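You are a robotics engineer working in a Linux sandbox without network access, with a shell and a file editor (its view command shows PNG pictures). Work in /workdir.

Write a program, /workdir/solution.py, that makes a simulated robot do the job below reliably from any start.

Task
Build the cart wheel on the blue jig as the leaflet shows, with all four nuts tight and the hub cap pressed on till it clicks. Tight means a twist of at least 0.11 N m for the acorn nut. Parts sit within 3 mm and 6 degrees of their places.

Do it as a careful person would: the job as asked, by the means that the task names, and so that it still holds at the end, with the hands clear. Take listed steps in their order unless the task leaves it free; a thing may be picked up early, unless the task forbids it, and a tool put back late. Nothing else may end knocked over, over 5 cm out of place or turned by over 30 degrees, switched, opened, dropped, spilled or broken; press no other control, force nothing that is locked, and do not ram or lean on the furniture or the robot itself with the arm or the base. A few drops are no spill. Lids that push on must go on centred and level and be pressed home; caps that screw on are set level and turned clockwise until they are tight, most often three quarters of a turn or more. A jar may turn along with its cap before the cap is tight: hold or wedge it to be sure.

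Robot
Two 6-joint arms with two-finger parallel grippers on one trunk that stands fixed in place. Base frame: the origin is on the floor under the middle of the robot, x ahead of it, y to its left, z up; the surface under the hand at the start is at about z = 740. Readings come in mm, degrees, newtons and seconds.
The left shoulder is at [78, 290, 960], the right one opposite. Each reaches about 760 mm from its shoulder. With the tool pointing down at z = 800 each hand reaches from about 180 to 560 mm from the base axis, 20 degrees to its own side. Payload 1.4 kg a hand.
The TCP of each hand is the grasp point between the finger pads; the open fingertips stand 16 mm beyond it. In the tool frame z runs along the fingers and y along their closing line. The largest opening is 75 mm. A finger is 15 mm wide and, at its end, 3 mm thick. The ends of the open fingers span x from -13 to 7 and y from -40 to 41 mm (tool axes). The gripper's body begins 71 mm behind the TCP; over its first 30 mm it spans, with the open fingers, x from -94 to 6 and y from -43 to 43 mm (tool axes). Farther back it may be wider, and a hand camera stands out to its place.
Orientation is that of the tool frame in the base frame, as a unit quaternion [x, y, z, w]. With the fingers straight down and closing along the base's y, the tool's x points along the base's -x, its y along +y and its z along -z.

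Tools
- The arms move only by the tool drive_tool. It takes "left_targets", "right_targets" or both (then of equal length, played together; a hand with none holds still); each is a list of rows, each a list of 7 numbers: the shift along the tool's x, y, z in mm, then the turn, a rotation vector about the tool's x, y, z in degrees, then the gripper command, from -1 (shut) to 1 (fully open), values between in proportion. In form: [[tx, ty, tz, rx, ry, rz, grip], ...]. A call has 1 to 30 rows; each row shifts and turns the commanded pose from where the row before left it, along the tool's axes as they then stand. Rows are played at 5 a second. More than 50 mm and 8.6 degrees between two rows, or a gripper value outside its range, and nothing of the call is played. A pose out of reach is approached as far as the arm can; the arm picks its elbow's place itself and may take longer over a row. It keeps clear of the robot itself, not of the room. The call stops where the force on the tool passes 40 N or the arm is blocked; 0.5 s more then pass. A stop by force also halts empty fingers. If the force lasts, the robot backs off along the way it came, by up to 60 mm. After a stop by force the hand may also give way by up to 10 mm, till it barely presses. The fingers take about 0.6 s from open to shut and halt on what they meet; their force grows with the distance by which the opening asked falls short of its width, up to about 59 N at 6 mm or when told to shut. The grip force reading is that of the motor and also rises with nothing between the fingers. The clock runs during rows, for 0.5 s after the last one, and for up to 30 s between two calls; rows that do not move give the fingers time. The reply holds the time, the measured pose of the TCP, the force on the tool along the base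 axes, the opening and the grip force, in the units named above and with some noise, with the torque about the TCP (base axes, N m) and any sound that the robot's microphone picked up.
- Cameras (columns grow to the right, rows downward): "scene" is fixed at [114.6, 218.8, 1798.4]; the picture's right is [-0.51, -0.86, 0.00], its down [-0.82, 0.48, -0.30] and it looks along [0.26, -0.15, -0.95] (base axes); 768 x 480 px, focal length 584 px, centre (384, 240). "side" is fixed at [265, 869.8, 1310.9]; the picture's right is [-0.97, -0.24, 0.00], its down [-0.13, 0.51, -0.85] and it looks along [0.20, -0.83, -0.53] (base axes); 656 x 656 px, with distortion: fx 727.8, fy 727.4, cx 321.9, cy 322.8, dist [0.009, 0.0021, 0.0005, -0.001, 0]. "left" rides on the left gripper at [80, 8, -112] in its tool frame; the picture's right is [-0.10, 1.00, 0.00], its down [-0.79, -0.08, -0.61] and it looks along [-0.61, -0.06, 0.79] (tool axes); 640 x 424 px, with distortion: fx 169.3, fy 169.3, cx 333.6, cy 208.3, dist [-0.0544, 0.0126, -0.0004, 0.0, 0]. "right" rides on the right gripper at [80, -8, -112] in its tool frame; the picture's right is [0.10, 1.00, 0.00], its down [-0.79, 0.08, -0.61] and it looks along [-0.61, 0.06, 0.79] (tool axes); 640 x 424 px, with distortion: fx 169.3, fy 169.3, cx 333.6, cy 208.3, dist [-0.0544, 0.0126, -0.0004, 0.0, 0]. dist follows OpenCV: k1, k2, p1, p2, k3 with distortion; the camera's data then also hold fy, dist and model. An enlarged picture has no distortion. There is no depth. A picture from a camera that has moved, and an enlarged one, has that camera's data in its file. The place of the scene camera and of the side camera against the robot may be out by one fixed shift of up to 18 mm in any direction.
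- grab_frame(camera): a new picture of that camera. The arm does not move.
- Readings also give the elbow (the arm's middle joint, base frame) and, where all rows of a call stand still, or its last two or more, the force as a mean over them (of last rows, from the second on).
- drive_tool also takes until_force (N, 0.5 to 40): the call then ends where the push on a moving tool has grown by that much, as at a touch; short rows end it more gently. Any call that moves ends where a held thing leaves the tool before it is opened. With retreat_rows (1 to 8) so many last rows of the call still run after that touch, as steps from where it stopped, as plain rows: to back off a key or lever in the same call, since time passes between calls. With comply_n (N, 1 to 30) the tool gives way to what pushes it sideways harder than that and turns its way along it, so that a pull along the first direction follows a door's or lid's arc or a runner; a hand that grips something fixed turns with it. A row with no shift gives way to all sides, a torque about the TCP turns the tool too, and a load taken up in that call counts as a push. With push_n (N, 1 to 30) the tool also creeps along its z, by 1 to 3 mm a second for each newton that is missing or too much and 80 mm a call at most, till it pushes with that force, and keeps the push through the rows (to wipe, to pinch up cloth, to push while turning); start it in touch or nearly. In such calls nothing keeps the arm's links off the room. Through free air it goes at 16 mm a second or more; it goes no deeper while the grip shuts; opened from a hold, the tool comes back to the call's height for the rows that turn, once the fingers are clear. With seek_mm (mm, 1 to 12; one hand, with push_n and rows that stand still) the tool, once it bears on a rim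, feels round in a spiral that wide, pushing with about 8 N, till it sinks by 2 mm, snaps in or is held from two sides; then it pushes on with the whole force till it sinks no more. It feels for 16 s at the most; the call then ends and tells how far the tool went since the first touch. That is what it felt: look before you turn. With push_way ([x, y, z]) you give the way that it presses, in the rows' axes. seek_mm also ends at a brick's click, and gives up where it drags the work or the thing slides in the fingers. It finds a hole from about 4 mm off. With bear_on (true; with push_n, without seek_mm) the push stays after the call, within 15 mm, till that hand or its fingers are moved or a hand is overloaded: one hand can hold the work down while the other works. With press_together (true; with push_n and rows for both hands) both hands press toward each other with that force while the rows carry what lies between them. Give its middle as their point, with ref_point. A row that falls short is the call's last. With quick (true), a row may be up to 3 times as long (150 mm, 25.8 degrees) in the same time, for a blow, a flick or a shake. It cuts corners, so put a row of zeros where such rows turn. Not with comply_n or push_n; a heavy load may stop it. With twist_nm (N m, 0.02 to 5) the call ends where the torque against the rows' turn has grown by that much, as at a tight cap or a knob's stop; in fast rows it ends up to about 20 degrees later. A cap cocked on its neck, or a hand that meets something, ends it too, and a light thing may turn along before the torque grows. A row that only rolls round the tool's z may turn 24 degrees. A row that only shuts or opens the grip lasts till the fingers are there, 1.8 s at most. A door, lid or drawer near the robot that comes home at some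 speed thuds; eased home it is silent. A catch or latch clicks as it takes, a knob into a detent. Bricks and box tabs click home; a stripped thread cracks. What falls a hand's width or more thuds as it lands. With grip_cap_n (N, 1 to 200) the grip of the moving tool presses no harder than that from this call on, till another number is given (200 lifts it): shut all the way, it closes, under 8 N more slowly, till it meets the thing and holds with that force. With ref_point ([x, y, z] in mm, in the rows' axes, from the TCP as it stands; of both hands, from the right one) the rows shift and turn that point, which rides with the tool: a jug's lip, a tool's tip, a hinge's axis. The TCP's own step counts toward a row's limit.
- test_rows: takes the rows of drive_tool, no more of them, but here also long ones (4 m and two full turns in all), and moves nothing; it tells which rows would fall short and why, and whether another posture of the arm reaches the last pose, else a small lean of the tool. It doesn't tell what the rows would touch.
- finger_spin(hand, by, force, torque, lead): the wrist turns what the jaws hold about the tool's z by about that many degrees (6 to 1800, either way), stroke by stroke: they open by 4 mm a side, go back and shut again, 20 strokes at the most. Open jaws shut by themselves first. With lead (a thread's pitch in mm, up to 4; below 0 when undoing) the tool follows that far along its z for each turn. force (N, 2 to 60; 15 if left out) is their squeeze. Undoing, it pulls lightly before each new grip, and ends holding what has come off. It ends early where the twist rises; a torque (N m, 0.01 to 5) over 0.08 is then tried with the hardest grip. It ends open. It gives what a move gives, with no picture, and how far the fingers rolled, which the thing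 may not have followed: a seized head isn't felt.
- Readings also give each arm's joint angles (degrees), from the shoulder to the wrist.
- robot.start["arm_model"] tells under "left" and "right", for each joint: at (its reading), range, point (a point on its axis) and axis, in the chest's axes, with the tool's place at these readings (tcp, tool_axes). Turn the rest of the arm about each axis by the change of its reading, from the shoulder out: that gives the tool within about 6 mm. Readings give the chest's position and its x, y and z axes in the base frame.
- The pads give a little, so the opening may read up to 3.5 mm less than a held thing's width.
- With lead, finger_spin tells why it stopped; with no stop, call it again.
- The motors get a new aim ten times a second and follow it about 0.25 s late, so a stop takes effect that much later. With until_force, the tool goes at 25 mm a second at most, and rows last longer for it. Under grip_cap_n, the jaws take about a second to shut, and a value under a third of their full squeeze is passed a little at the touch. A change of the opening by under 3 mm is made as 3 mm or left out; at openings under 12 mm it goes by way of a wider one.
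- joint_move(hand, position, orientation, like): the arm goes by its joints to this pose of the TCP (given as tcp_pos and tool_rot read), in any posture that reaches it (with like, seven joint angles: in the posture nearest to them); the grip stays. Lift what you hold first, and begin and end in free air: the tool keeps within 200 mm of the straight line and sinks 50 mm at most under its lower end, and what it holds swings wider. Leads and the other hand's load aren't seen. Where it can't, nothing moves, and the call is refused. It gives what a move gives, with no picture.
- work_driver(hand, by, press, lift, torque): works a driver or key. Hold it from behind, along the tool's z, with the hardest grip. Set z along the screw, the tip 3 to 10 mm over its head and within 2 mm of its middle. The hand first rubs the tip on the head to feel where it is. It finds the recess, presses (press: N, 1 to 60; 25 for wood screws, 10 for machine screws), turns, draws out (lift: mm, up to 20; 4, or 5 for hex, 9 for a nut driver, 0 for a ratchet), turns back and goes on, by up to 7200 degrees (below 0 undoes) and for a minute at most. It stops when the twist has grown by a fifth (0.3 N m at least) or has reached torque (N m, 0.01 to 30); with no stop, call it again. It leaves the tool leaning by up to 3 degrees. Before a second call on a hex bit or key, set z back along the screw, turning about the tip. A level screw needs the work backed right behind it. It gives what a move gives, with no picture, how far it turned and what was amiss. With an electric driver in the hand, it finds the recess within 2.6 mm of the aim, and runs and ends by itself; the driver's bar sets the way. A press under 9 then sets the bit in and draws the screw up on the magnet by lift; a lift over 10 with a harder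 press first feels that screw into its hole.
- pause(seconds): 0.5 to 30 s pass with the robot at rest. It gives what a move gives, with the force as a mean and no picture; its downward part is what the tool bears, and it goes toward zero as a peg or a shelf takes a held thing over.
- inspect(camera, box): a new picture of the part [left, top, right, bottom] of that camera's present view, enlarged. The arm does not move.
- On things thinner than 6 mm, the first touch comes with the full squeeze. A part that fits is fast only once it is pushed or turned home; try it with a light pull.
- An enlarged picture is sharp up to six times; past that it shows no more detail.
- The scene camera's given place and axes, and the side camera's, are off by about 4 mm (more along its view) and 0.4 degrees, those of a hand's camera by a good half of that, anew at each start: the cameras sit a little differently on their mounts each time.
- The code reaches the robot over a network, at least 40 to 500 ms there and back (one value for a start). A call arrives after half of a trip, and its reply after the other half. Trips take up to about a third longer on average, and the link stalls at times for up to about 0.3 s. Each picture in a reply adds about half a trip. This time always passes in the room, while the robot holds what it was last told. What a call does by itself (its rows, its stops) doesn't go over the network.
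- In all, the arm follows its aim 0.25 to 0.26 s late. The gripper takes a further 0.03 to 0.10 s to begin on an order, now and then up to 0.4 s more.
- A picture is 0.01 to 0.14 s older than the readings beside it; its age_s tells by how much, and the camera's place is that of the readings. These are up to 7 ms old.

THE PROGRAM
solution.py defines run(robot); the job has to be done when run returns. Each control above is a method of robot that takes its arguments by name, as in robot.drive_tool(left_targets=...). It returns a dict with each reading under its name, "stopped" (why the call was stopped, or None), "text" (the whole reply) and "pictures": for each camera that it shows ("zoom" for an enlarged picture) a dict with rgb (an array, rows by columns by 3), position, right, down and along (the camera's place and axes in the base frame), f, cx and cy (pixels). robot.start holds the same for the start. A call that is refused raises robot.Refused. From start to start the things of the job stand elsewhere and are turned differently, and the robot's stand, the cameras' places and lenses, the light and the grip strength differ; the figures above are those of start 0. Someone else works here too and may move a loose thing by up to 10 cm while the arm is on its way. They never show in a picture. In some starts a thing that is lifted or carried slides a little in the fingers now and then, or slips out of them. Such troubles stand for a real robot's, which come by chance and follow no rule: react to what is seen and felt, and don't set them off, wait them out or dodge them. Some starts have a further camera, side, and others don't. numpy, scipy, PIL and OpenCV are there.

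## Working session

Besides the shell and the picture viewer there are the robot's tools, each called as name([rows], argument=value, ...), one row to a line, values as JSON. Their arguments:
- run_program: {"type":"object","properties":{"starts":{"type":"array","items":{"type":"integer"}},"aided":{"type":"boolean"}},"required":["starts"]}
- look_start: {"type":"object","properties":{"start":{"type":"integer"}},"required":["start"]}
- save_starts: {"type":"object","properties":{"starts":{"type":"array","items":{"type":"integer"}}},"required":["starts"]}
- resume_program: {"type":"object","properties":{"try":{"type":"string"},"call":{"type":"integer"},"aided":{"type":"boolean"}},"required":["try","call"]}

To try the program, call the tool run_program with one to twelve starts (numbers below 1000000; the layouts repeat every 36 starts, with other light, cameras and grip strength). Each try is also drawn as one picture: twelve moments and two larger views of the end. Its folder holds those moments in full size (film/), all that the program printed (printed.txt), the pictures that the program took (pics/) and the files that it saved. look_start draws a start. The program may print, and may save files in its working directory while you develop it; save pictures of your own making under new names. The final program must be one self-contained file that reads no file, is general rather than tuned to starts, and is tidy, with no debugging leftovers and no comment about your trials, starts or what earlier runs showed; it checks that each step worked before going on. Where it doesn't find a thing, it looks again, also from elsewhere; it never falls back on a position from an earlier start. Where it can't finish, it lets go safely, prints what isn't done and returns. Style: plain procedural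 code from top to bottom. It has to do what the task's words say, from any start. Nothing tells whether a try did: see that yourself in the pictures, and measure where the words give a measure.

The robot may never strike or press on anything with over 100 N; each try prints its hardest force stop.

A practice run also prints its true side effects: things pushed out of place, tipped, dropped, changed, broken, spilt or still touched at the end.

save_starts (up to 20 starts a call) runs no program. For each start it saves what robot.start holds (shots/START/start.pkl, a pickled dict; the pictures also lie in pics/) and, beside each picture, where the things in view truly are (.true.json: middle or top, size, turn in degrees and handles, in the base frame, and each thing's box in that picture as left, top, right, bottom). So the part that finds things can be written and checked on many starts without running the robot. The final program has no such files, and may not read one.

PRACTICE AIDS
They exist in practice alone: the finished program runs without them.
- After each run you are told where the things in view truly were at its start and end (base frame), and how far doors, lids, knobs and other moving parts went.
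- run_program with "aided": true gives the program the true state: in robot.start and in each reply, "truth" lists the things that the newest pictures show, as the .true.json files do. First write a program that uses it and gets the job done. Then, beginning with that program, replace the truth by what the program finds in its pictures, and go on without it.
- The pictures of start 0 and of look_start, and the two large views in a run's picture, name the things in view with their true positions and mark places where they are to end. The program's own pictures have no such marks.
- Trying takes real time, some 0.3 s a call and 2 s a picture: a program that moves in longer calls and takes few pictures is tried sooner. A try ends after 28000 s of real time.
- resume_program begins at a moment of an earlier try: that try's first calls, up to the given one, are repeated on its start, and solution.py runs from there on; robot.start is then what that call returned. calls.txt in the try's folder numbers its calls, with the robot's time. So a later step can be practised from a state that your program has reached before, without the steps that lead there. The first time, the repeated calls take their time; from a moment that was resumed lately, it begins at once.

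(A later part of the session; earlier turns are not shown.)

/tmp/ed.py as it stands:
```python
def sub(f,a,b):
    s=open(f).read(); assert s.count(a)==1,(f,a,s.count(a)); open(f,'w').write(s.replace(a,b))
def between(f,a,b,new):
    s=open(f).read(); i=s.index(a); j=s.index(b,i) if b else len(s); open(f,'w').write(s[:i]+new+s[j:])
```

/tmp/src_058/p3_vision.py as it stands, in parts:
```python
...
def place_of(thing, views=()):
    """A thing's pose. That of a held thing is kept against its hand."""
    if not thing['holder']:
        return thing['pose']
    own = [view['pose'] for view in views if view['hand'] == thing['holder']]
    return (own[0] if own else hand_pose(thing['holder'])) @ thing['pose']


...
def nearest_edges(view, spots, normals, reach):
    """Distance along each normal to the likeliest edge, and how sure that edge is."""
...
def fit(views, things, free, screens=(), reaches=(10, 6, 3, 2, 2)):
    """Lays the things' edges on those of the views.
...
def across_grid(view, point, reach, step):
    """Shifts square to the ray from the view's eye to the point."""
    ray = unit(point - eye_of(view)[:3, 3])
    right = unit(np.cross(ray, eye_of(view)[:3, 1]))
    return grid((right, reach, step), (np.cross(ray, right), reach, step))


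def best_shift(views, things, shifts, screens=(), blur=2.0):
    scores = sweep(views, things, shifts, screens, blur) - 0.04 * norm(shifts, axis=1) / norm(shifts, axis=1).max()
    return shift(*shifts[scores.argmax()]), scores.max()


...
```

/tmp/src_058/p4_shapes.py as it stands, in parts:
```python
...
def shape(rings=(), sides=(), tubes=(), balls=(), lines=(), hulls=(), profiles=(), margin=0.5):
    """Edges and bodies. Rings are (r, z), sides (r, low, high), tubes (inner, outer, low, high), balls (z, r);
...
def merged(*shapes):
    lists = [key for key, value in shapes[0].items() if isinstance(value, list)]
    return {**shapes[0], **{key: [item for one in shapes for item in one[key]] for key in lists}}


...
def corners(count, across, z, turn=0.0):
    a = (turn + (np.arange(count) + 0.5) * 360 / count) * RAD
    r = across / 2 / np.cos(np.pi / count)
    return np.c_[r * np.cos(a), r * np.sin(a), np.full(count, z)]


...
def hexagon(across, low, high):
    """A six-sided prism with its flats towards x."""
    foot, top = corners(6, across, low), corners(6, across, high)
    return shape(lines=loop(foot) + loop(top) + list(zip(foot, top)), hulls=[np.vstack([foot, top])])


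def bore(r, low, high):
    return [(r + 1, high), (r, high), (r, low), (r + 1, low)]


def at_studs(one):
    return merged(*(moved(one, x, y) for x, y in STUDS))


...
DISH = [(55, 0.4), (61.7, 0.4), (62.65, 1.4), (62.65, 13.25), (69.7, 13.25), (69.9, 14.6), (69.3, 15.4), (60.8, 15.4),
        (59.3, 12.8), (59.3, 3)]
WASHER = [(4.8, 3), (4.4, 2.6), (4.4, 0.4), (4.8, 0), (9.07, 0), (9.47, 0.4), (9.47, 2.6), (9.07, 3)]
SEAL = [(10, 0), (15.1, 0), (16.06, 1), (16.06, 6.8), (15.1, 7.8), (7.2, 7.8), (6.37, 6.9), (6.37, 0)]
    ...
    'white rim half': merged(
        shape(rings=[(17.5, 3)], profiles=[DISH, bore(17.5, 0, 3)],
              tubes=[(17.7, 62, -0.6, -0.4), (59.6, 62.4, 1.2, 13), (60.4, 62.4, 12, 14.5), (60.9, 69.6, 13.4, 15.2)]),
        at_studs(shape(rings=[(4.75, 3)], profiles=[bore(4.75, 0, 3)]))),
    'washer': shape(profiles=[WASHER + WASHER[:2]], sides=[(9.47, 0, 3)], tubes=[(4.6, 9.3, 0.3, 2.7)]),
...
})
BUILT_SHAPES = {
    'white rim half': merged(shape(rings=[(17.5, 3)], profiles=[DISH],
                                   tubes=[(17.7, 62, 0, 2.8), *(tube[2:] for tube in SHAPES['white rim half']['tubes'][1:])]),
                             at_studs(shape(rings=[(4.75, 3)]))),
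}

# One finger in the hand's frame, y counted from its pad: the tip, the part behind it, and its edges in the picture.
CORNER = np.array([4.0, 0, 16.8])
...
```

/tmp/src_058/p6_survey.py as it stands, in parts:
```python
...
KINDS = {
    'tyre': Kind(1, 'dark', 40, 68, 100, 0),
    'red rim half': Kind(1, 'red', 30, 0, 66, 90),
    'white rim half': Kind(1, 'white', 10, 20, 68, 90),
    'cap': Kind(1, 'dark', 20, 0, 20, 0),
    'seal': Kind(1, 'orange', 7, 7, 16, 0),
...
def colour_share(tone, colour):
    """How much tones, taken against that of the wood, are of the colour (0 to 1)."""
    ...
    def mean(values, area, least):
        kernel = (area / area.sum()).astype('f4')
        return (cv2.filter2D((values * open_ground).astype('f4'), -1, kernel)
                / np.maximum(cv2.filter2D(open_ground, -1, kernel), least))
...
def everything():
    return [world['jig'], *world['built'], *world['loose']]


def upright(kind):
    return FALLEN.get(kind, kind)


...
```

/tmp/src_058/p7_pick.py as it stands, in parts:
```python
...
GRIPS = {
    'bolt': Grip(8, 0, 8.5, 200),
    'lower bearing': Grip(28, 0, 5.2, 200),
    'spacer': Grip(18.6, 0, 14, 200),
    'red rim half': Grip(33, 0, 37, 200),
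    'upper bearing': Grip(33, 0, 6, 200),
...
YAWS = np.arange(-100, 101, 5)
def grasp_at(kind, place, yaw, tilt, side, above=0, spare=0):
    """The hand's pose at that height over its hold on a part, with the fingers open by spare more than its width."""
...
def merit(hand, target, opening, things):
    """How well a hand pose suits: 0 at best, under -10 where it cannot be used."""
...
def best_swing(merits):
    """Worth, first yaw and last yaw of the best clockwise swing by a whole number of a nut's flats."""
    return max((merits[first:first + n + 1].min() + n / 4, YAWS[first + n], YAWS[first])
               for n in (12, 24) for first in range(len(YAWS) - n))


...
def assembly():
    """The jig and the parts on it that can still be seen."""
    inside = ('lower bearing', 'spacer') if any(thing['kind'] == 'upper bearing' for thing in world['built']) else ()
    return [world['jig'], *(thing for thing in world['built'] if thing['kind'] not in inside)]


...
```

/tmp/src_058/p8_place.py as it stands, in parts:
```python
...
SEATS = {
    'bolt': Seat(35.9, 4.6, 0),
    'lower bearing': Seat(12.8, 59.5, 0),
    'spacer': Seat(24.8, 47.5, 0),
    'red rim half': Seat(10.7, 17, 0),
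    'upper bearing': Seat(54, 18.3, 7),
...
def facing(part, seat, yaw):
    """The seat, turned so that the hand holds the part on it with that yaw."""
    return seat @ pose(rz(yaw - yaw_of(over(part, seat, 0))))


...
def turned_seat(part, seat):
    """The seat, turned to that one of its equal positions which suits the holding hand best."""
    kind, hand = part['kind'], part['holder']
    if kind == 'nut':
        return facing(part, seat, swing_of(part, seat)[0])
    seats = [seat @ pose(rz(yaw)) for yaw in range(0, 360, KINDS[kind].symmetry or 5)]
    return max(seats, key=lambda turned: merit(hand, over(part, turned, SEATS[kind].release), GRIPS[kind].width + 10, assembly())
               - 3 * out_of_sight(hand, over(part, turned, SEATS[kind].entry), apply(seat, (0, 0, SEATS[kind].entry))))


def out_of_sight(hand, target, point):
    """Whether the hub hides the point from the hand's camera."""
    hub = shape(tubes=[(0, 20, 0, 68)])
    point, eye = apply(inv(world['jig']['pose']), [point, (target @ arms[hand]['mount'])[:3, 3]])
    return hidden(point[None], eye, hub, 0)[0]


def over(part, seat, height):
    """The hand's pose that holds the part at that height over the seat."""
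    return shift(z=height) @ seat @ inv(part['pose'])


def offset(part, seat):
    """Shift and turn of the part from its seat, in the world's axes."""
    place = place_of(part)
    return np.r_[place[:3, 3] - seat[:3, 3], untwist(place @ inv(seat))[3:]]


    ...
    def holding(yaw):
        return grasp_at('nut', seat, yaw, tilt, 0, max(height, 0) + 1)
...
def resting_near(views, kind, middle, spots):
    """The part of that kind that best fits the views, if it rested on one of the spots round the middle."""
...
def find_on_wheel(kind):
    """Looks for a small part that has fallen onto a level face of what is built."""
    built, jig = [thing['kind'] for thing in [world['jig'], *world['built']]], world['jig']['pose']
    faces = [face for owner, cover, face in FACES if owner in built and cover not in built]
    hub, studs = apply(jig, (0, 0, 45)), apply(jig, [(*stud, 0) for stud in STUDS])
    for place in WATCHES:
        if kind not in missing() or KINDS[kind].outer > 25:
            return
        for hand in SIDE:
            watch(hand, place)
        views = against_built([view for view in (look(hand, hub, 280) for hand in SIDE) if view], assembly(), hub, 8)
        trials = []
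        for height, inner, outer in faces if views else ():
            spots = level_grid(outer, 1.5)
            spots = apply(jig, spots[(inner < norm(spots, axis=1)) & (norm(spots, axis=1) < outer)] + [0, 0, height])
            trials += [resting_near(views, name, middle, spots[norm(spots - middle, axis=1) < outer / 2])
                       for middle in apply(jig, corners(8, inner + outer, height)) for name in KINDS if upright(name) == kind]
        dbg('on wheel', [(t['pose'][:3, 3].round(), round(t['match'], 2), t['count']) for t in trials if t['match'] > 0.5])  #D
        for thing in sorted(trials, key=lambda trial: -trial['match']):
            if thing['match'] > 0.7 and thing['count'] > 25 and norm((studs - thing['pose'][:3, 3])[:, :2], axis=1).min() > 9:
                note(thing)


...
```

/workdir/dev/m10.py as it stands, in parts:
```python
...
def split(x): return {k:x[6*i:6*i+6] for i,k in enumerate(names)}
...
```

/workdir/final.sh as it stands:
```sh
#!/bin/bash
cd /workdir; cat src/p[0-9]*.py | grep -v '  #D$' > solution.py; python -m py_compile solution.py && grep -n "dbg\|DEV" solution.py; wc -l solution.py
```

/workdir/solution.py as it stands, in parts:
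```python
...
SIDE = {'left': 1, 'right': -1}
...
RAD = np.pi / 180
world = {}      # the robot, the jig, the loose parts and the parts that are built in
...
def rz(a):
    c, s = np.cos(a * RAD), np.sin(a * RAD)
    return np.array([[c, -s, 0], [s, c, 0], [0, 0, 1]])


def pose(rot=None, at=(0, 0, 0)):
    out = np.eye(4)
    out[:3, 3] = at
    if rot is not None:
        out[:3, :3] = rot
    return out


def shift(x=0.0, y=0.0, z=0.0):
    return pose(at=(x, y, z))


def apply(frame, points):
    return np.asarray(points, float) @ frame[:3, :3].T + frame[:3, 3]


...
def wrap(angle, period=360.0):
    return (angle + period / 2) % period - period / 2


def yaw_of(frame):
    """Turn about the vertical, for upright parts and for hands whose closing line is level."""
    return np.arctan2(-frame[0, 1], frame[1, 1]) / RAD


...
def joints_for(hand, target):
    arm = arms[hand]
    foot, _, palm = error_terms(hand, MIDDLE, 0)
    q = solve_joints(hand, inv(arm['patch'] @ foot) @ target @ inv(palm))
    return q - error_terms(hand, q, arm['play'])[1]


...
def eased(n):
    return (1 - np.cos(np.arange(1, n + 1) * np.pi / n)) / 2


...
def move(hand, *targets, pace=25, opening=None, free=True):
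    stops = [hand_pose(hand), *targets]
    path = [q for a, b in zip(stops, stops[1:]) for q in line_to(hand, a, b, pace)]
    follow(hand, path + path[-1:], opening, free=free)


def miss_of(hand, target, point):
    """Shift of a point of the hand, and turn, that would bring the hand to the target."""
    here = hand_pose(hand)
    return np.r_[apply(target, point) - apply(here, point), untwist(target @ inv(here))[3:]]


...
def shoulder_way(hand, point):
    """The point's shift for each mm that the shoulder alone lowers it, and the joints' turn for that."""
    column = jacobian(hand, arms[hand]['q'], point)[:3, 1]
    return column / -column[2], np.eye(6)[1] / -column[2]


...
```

View /workdir/v/a.png

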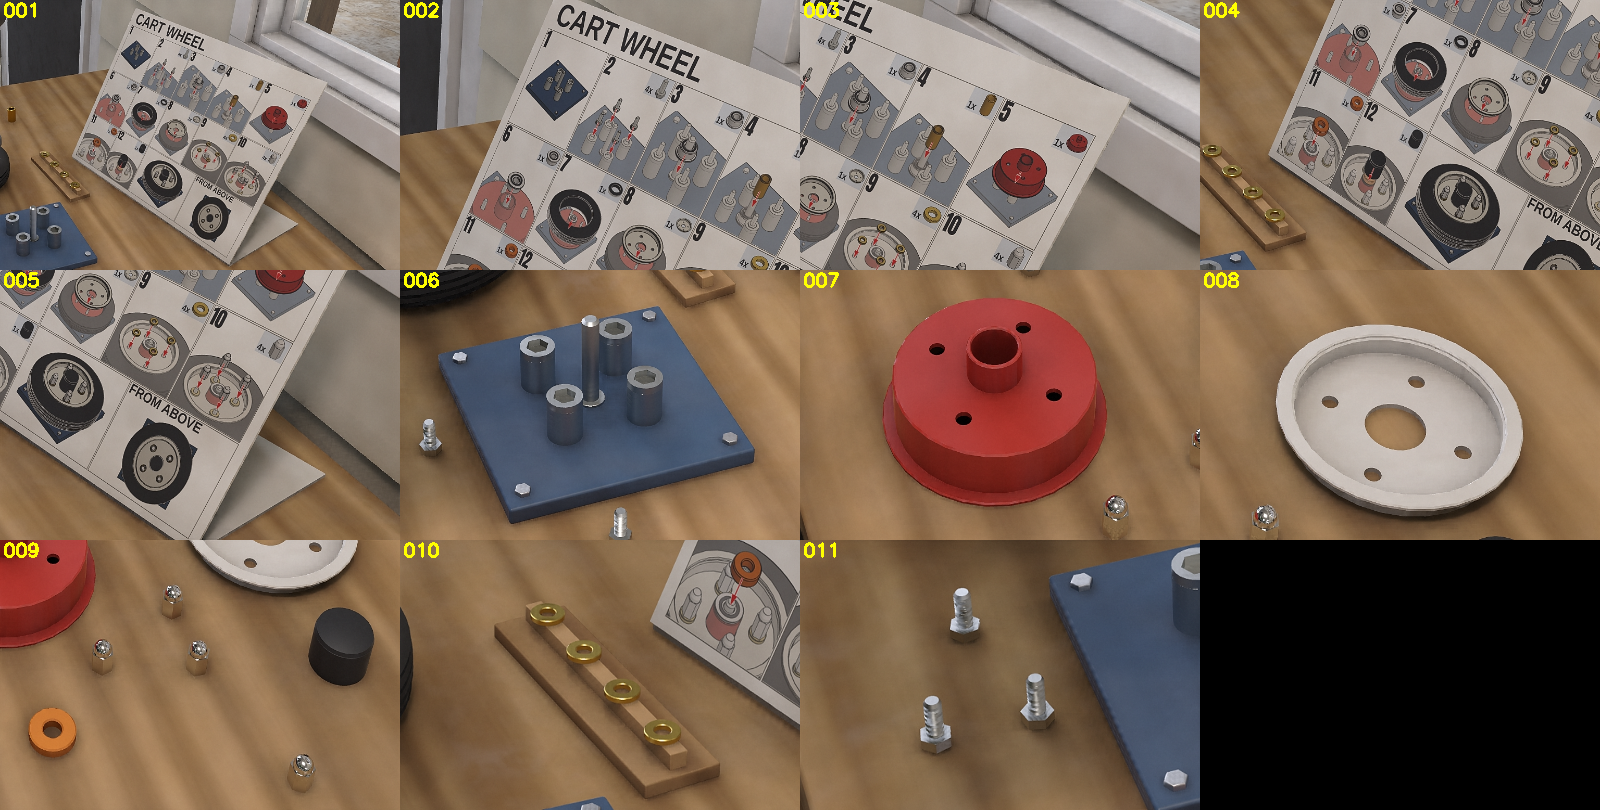

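```bash
cd /workdir && ./final.sh; awk 'length>120 {print FILENAME":"FNR": "length": "$0}' src/p*.py | grep -v '#D$'; cat dev/lint.py; python -m pyflakes solution.py 2>&1 | head
```

```text
2144 solution.py
src/p3_vision.py:202: 127:             found.append((rows, *nearest_edges(view, spots, normals, reach), np.tile([id(view), id(thing)], (len(points), 1))))
src/p4_shapes.py:73: 126:     'bolt': merged(hexagon(13.05, 0.75, 5.3), shape(rings=[(2.95, 22.2)], sides=[(3.95, 6, 20)], tubes=[(0, 3.85, 0, 20.5)])),
src/p4_shapes.py:103: 126:                                    tubes=[(17.7, 62, 0, 2.8), *(tube[2:] for tube in SHAPES['white rim half']['tubes'][1:])]),
src/p5_setup.py:125: 121:     view['pose'] = inv(best_shift([view], things, across_grid(view, point, reach, step), screens, 2.5)[0]) @ view['pose']
src/p6_survey.py:74: 121:     """The picture as a map of the table: the cells' places, tones against the wood, and which cells lie open to view."""
src/p6_survey.py:80: 128:     _, labels, stats, _ = cv2.connectedComponentsWithStats(cv2.morphologyEx(wood.astype('u1'), cv2.MORPH_OPEN, np.ones((7, 7))))
src/p6_survey.py:83: 121:         cv2.fillConvexPoly(table, cv2.convexHull(cv2.findNonZero((labels == 1 + stats[1:, 4].argmax()).astype('u1'))), 1)
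src/p6_survey.py:96: 123:     rails = [pose(rz(wrap(np.arctan2(a[0] - b[0], b[1] - a[1]) / RAD, 180)), a) for a, b in itertools.combinations(row, 2)]
src/p6_survey.py:127: 121:     score *= (mean(colour_share(tone, 'wood'), around, 0.3) > 0.55) & (norm(ground - ground.mean((0, 1)), axis=-1) < 260)
src/p6_survey.py:151: 121:     fit(views, [thing], [(thing, [3, 3, rise / 2, 0.7, 0.7, 6 if symmetry else 0])], screens, reaches=(7, 4, 3, 3, 2, 2))
src/p7_pick.py:83: 125:         return {yaw_of(world['rail']) + side * turn: (70 - turn) ** 2 / 200 for side in (1, -1) for turn in range(40, 71, 5)}
src/p7_pick.py:106: 125:         there = np.array([merit(hand, grasp_at(kind, seat, yaw, tilt, side, 0, 10), width + 10, assembly()) for yaw in YAWS])
src/p7_pick.py:179: 121:             trials.append((score - norm((roll, tilt, spin)) / 400, start @ inv(place) @ step_by @ place_of(part, views)))
src/p7_pick.py:296: 121:     """Places in the hand's easy reach round which its camera shows only the table, and what lack of room costs there."""
src/p7_pick.py:302: 126:     rounds = [(thing['pose'][:2, 3], KINDS[thing['kind']].outer if thing['kind'] in KINDS else 130) for thing in everything()]
src/p7_pick.py:332: 121:         spots = sorted(spots, key=lambda spot: spot[1] + abs(norm(spot[0][:2] - [60, 300 * SIDE[hand]]) - 390) / 12)[:30]
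src/p8_place.py:109: 125:     return best_swing(np.array([merit(nut['holder'], over(nut, facing(nut, seat, yaw), 0), 26, others) for yaw in YAWS]))[1:]
src/p8_place.py:118: 129:     return max(seats, key=lambda turned: merit(hand, over(part, turned, SEATS[kind].release), GRIPS[kind].width + 10, assembly())
src/p8_place.py:151: 127:             miss[:3] = *(miss[:3] + shoulder_way(part['holder'], place_of(part)[:3, 3])[0] * gap)[:2], gap - np.clip(gap, 2, 6)
src/p8_place.py:247: 124:     move(hand, shift(z=max(-miss_of(hand, target, CORNER)[2], 20)) @ target, target, pace=8, opening=GRIPS[kind].width + 12)
src/p8_place.py:309: 124:     path = [joints_for(hand, holding(first + (last - first) * share)) for share in eased(int(abs(last - first) / step) + 2)]
src/p8_place.py:473: 126:                        for middle in apply(jig, corners(8, inner + outer, height)) for name in KINDS if upright(name) == kind]
src/p8_place.py:476: 126:             if thing['match'] > 0.7 and thing['count'] > 25 and norm((studs - thing['pose'][:3, 3])[:, :2], axis=1).min() > 9:
src/p8_place.py:506: 131:     washer = min((thing for thing in world['built'] if thing['kind'] == 'washer'), key=lambda thing: norm(offset(thing, seat)[:2]))
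import builtins,symtable
src=open('/workdir/solution.py').read()
top=symtable.symtable(src,'s','exec');G={s.get_name() for s in top.get_symbols() if s.is_assigned() or s.is_imported() or s.is_namespace()}|set(dir(builtins))
used=set()
def walk(tb):
    for s in tb.get_symbols():
        if s.is_global() and s.get_name() not in G: print('undefined',tb.get_name(),s.get_name())
        if s.is_referenced() and (s.is_global() or tb is top): used.add(s.get_name())
        if tb is not top and tb.get_type()=='function' and s.is_local() and not s.is_referenced() and s.get_name()!='_' and not any(s.get_name() in [x.get_name() for x in c.get_symbols() if x.is_free()] for c in tb.get_children()): print('unused',tb.get_name(),s.get_name())
    for c in tb.get_children(): walk(c)
walk(top);print('unused globals',G-used-set(dir(builtins)))
python3.13: No module named pyflakes
```

```bash
cd /workdir && cat > /tmp/e1.py <<'EOF'
exec(open('/tmp/ed.py').read())
P3,P4,P5,P6,P7,P8=['src/'+n for n in 'p3_vision.py p4_shapes.py p5_setup.py p6_survey.py p7_pick.py p8_place.py'.split()]
sub(P3,"""            found.append((rows, *nearest_edges(view, spots, normals, reach), np.tile([id(view), id(thing)], (len(points), 1))))
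""","""            owners = np.tile([id(view), id(thing)], (len(points), 1))
            found.append((rows, *nearest_edges(view, spots, normals, reach), owners))
""")
sub(P4,"""    'bolt': merged(hexagon(13.05, 0.75, 5.3), shape(rings=[(2.95, 22.2)], sides=[(3.95, 6, 20)], tubes=[(0, 3.85, 0, 20.5)])),
""","""    'bolt': merged(hexagon(13.05, 0.75, 5.3),
                   shape(rings=[(2.95, 22.2)], sides=[(3.95, 6, 20)], tubes=[(0, 3.85, 0, 20.5)])),
""")
between(P4,"BUILT_SHAPES = {","# One finger","""BUILT_SHAPES = {
    'white rim half': merged(shape(rings=[(17.5, 3)], profiles=[DISH], tubes=[(17.7, 62, 0, 2.8), *DISH_WALL]),
                             at_studs(shape(rings=[(4.75, 3)]))),
}

""")
sub(P4,"""        shape(rings=[(17.5, 3)], profiles=[DISH, bore(17.5, 0, 3)],
              tubes=[(17.7, 62, -0.6, -0.4), (59.6, 62.4, 1.2, 13), (60.4, 62.4, 12, 14.5), (60.9, 69.6, 13.4, 15.2)]),
""","""        shape(rings=[(17.5, 3)], profiles=[DISH, bore(17.5, 0, 3)], tubes=[(17.7, 62, -0.6, -0.4), *DISH_WALL]),
""")
sub(P4,"WASHER = [(4.8, 3)","DISH_WALL = [(59.6, 62.4, 1.2, 13), (60.4, 62.4, 12, 14.5), (60.9, 69.6, 13.4, 15.2)]\nWASHER = [(4.8, 3)")
sub(P5,"""    view['pose'] = inv(best_shift([view], things, across_grid(view, point, reach, step), screens, 2.5)[0]) @ view['pose']
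""","""    step_by, _ = best_shift([view], things, across_grid(view, point, reach, step), screens, 2.5)
    view['pose'] = inv(step_by) @ view['pose']
""")
sub(P6,"The picture as a map of the table: the cells' places, tones against the wood, and which cells lie open to view.","The picture as a map of the table: the cells' places, their tones against the wood, and which are in view.")
sub(P6,"""    _, labels, stats, _ = cv2.connectedComponentsWithStats(cv2.morphologyEx(wood.astype('u1'), cv2.MORPH_OPEN, np.ones((7, 7))))
""","""    wood = cv2.morphologyEx(wood.astype('u1'), cv2.MORPH_OPEN, np.ones((7, 7)))
    _, labels, stats, _ = cv2.connectedComponentsWithStats(wood)
""")
sub(P6,"""        cv2.fillConvexPoly(table, cv2.convexHull(cv2.findNonZero((labels == 1 + stats[1:, 4].argmax()).astype('u1'))), 1)
""","""        largest = labels == 1 + stats[1:, cv2.CC_STAT_AREA].argmax()
        cv2.fillConvexPoly(table, cv2.convexHull(cv2.findNonZero(largest.astype('u1'))), 1)
""")
sub(P6,"""    rails = [pose(rz(wrap(np.arctan2(a[0] - b[0], b[1] - a[1]) / RAD, 180)), a) for a, b in itertools.combinations(row, 2)]
""","""    rails = [pose(rz(wrap(np.arctan2(a[0] - b[0], b[1] - a[1]) / RAD, 180)), a)
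             for a, b in itertools.combinations(row, 2)]
""")
sub(P6,"""    score *= (mean(colour_share(tone, 'wood'), around, 0.3) > 0.55) & (norm(ground - ground.mean((0, 1)), axis=-1) < 260)
    score *= (ground[..., 0] > 270) & (abs(ground[..., 1]) < 630)
""","""    score *= mean(colour_share(tone, 'wood'), around, 0.3) > 0.55
    score *= (norm(ground - ground.mean((0, 1)), axis=-1) < 260) & (ground[..., 0] > 270) & (abs(ground[..., 1]) < 630)
""")
sub(P6,"""    fit(views, [thing], [(thing, [3, 3, rise / 2, 0.7, 0.7, 6 if symmetry else 0])], screens, reaches=(7, 4, 3, 3, 2, 2))
""","""    spread = [3, 3, rise / 2, 0.7, 0.7, 6 if symmetry else 0]
    fit(views, [thing], [(thing, spread)], screens, reaches=(7, 4, 3, 3, 2, 2))
""")
sub(P7,"""        return {yaw_of(world['rail']) + side * turn: (70 - turn) ** 2 / 200 for side in (1, -1) for turn in range(40, 71, 5)}
""","""        across = yaw_of(world['rail'])
        return {across + side * turn: (70 - turn) ** 2 / 200 for side in (1, -1) for turn in range(40, 71, 5)}
""")
sub(P7,"""        there = np.array([merit(hand, grasp_at(kind, seat, yaw, tilt, side, 0, 10), width + 10, assembly()) for yaw in YAWS])
""","""        releases = [grasp_at(kind, seat, yaw, tilt, side, 0, 10) for yaw in YAWS]
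        there = np.array([merit(hand, release, width + 10, assembly()) for release in releases])
""")
sub(P7,"""            trials.append((score - norm((roll, tilt, spin)) / 400, start @ inv(place) @ step_by @ place_of(part, views)))
""","""            grip = start @ inv(place) @ step_by @ place_of(part, views)
            trials.append((score - norm((roll, tilt, spin)) / 400, grip))
""")
sub(P7,"Places in the hand's easy reach round which its camera shows only the table, and what lack of room costs there.","Places in the hand's easy reach that its camera shows bare, and what lack of room costs at each.")
sub(P7,"""    rounds = [(thing['pose'][:2, 3], KINDS[thing['kind']].outer if thing['kind'] in KINDS else 130) for thing in everything()]
""","""    rounds = [(thing['pose'][:2, 3], KINDS[thing['kind']].outer if thing['kind'] in KINDS else 130)
              for thing in everything()]
""")
sub(P7,"""        spots = sorted(spots, key=lambda spot: spot[1] + abs(norm(spot[0][:2] - [60, 300 * SIDE[hand]]) - 390) / 12)[:30]
""","""        foot = (60, 300 * SIDE[hand])
        spots = sorted(spots, key=lambda spot: spot[1] + abs(norm(spot[0][:2] - foot) - 390) / 12)[:30]
""")
sub(P8,"""    return best_swing(np.array([merit(nut['holder'], over(nut, facing(nut, seat, yaw), 0), 26, others) for yaw in YAWS]))[1:]
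""","""    merits = [merit(nut['holder'], over(nut, facing(nut, seat, yaw), 0), 26, others) for yaw in YAWS]
    return best_swing(np.array(merits))[1:]
""")
between(P8,"    seats = [seat @ pose(rz(yaw)) for yaw in range(0, 360","def out_of_sight","""    _, entry, release = SEATS[kind]
    seats = [seat @ pose(rz(yaw)) for yaw in range(0, 360, KINDS[kind].symmetry or 5)]
    merits = [merit(hand, over(part, turned, release), GRIPS[kind].width + 10, assembly())
              - 3 * out_of_sight(hand, over(part, turned, entry), apply(seat, (0, 0, entry))) for turned in seats]
    return seats[np.argmax(merits)]


""")
sub(P8,"""            miss[:3] = *(miss[:3] + shoulder_way(part['holder'], place_of(part)[:3, 3])[0] * gap)[:2], gap - np.clip(gap, 2, 6)
""","""            miss[:2] += shoulder_way(part['holder'], place_of(part)[:3, 3])[0][:2] * gap
            miss[2] = gap - np.clip(gap, 2, 6)
""")
sub(P8,"""    move(hand, shift(z=max(-miss_of(hand, target, CORNER)[2], 20)) @ target, target, pace=8, opening=GRIPS[kind].width + 12)
""","""    above = shift(z=max(-miss_of(hand, target, CORNER)[2], 20)) @ target
    move(hand, above, target, pace=8, opening=GRIPS[kind].width + 12)
""")
sub(P8,"""    path = [joints_for(hand, holding(first + (last - first) * share)) for share in eased(int(abs(last - first) / step) + 2)]
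""","""    yaws = first + (last - first) * eased(int(abs(last - first) / step) + 2)
    path = [joints_for(hand, holding(yaw)) for yaw in yaws]
""")
sub(P8,"""            trials += [resting_near(views, name, middle, spots[norm(spots - middle, axis=1) < outer / 2])
                       for middle in apply(jig, corners(8, inner + outer, height)) for name in KINDS if upright(name) == kind]
""","""            for middle in apply(jig, corners(8, inner + outer, height)):
                near = spots[norm(spots - middle, axis=1) < outer / 2]
                trials += [resting_near(views, name, middle, near) for name in KINDS if upright(name) == kind]
""")
sub(P8,"""            if thing['match'] > 0.7 and thing['count'] > 25 and norm((studs - thing['pose'][:3, 3])[:, :2], axis=1).min() > 9:
""","""            off_studs = norm((studs - thing['pose'][:3, 3])[:, :2], axis=1).min() > 9
            if thing['match'] > 0.7 and thing['count'] > 25 and off_studs:
""")
sub(P8,"""    washer = min((thing for thing in world['built'] if thing['kind'] == 'washer'), key=lambda thing: norm(offset(thing, seat)[:2]))
""","""    washers = [thing for thing in world['built'] if thing['kind'] == 'washer']
    washer = min(washers, key=lambda thing: norm(offset(thing, seat)[:2]))
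""")
EOF
python /tmp/e1.py; ./final.sh; python dev/lint.py; awk 'length>120' solution.py; grep -n "#" solution.py | grep -v "# -----"
```

```text
2164 solution.py
unused rows_between opening
unused line_to hand
unused move pace
unused sink first
unused sink step
unused genexpr .0
unused genexpr .0
unused genexpr .0
unused genexpr .0
unused genexpr .0
unused genexpr .0
unused moved x
unused moved y
unused genexpr .0
unused genexpr .0
unused both_fingers points
unused both_fingers width
unused genexpr .0
unused within_reach point
unused within_reach yaw
unused genexpr .0
unused blue_patch areas
unused genexpr .0
unused silhouette_mask x
unused silhouette_mask y
unused silhouette_mask low
unused silhouette_mask high
unused candidates face
unused genexpr .0
unused missing have
unused genexpr .0
unused forget thing
unused genexpr .0
unused genexpr .0
unused genexpr .0
unused genexpr .0
unused grasp_yaws across
unused best_grasp width
unused best_grasp around
unused genexpr .0
unused genexpr .0
unused genexpr .0
unused genexpr .0
unused bare_table rounds
unused genexpr .0
unused find_new_home things
unused genexpr .0
unused genexpr .0
unused genexpr .0
unused swing_of nut
unused swing_of seat
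unused swing_of others
unused turned_seat hand
unused turned_seat entry
unused turned_seat release
unused wiggle shake
unused wiggle middle
unused genexpr .0
unused genexpr .0
unused swing holding
unused swing push
unused plan_strokes nut
unused plan_strokes others
unused find_on_wheel built
unused find_on_wheel near
unused genexpr .0
unused fetch_washers wheel
unused genexpr .0
unused globals {'run'}
20:world = {}      # the robot, the jig, the loose parts and the parts that are built in
21:arms = {}       # what is known of each arm
100:FRICTION = np.array([0.5, 1.7, 0.9, 0.9, 0.7, 0.75])        # how far each joint trails its aim
101:SCATTER = np.array([0.1, 0.22, 0.3, 0.2, 0.16, 0.2])        # how well each joint makes a small step
102:STIFFNESS = np.array([80, 80, 80, 10, 10, 10.0]) * RAD      # N m for each degree
764:# One finger in the hand's frame, y counted from its pad: the tip, the part behind it, and its edges in the picture.
988:# how many there are, their colour, the height of their face, their radii, their turn of symmetry
1009:RIDGE = 17.0    # height of the narrow rail that the washers lie on
1231:# width between the pads, distance of their middle from the axis, height of the fingers' lowest corner, squeeze,
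1232:# and by how much the opening may read less than the width
1250:# The white half is pinched aslant, so that the outer finger bears on both its flange and the foot of its wall.
1253:DIP = 2.1       # how much lower the fingers take a washer that overhangs the rail's ridge
1578:# height of the seat on the jig; heights over it at which the part meets its guide, and at which the fingers let it go
1593:# a part is on its guide when it is this far under the entry, and this near to its axis
1595:# level faces of the wheel: what they belong to, what covers them, and their height and radii
1601:TIGHT = 0.35    # N m as read, of which the joints' friction takes up to half
1603:# kind: radius and height at which the fingertips press on it, and their opening
```

```bash
cd /workdir && rm -rf /tmp/src_059; cp -r src /tmp/src_059; cp solution.py /tmp/solution_059.py; md5sum solution.py; tail -45 solution.py
```

```text
2b7321e8f953f648434e618877b007b4  solution.py
                put_back(washer)
        except Slip:
            open_hand(washer)
        forget(washer)
        survey(washer['pose'][:3, 3], 'washer')


# ---------------------------------------------------------------- the job

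MIDST = [(0, 0)]
LEAFLET = [(kind, stud) for kind, studs in (
    ('bolt', STUDS), ('lower bearing', MIDST), ('spacer', MIDST), ('red rim half', MIDST), ('upper bearing', MIDST),
    ('tyre', MIDST), ('white rim half', MIDST), ('washer', STUDS), ('nut', STUDS), ('seal', MIDST), ('cap', MIDST),
) for stud in studs]


def clear_away():
    """Sets down what is still held, and takes both hands out of the way."""
    for hand, arm in arms.items():
        if arm['held']:
            put_back(arm['held'])
        elif arm['width'] < 45 and hand_pose(hand)[2, 3] < TABLE + 100:
            relax(hand, arm['width'] + 8)
    for hand in SIDE:
        park(hand)


def run(robot):
    steps = list(LEAFLET)
    wake(robot)
    try:
        get_ready()
        survey()
        find_rail()
        fetch_washers()
        while steps:
            build_in(*steps[0])
            steps.pop(0)
    except (Trouble, robot.Refused) as trouble:
        print(f'Stopped: {trouble}.')
    try:
        clear_away()
    except (Trouble, robot.Refused) as trouble:
        print(f'The hands are not clear: {trouble}.')
    print('Not done: ' + ', '.join(kind for kind, _ in steps) if steps else 'The wheel is built.')
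```

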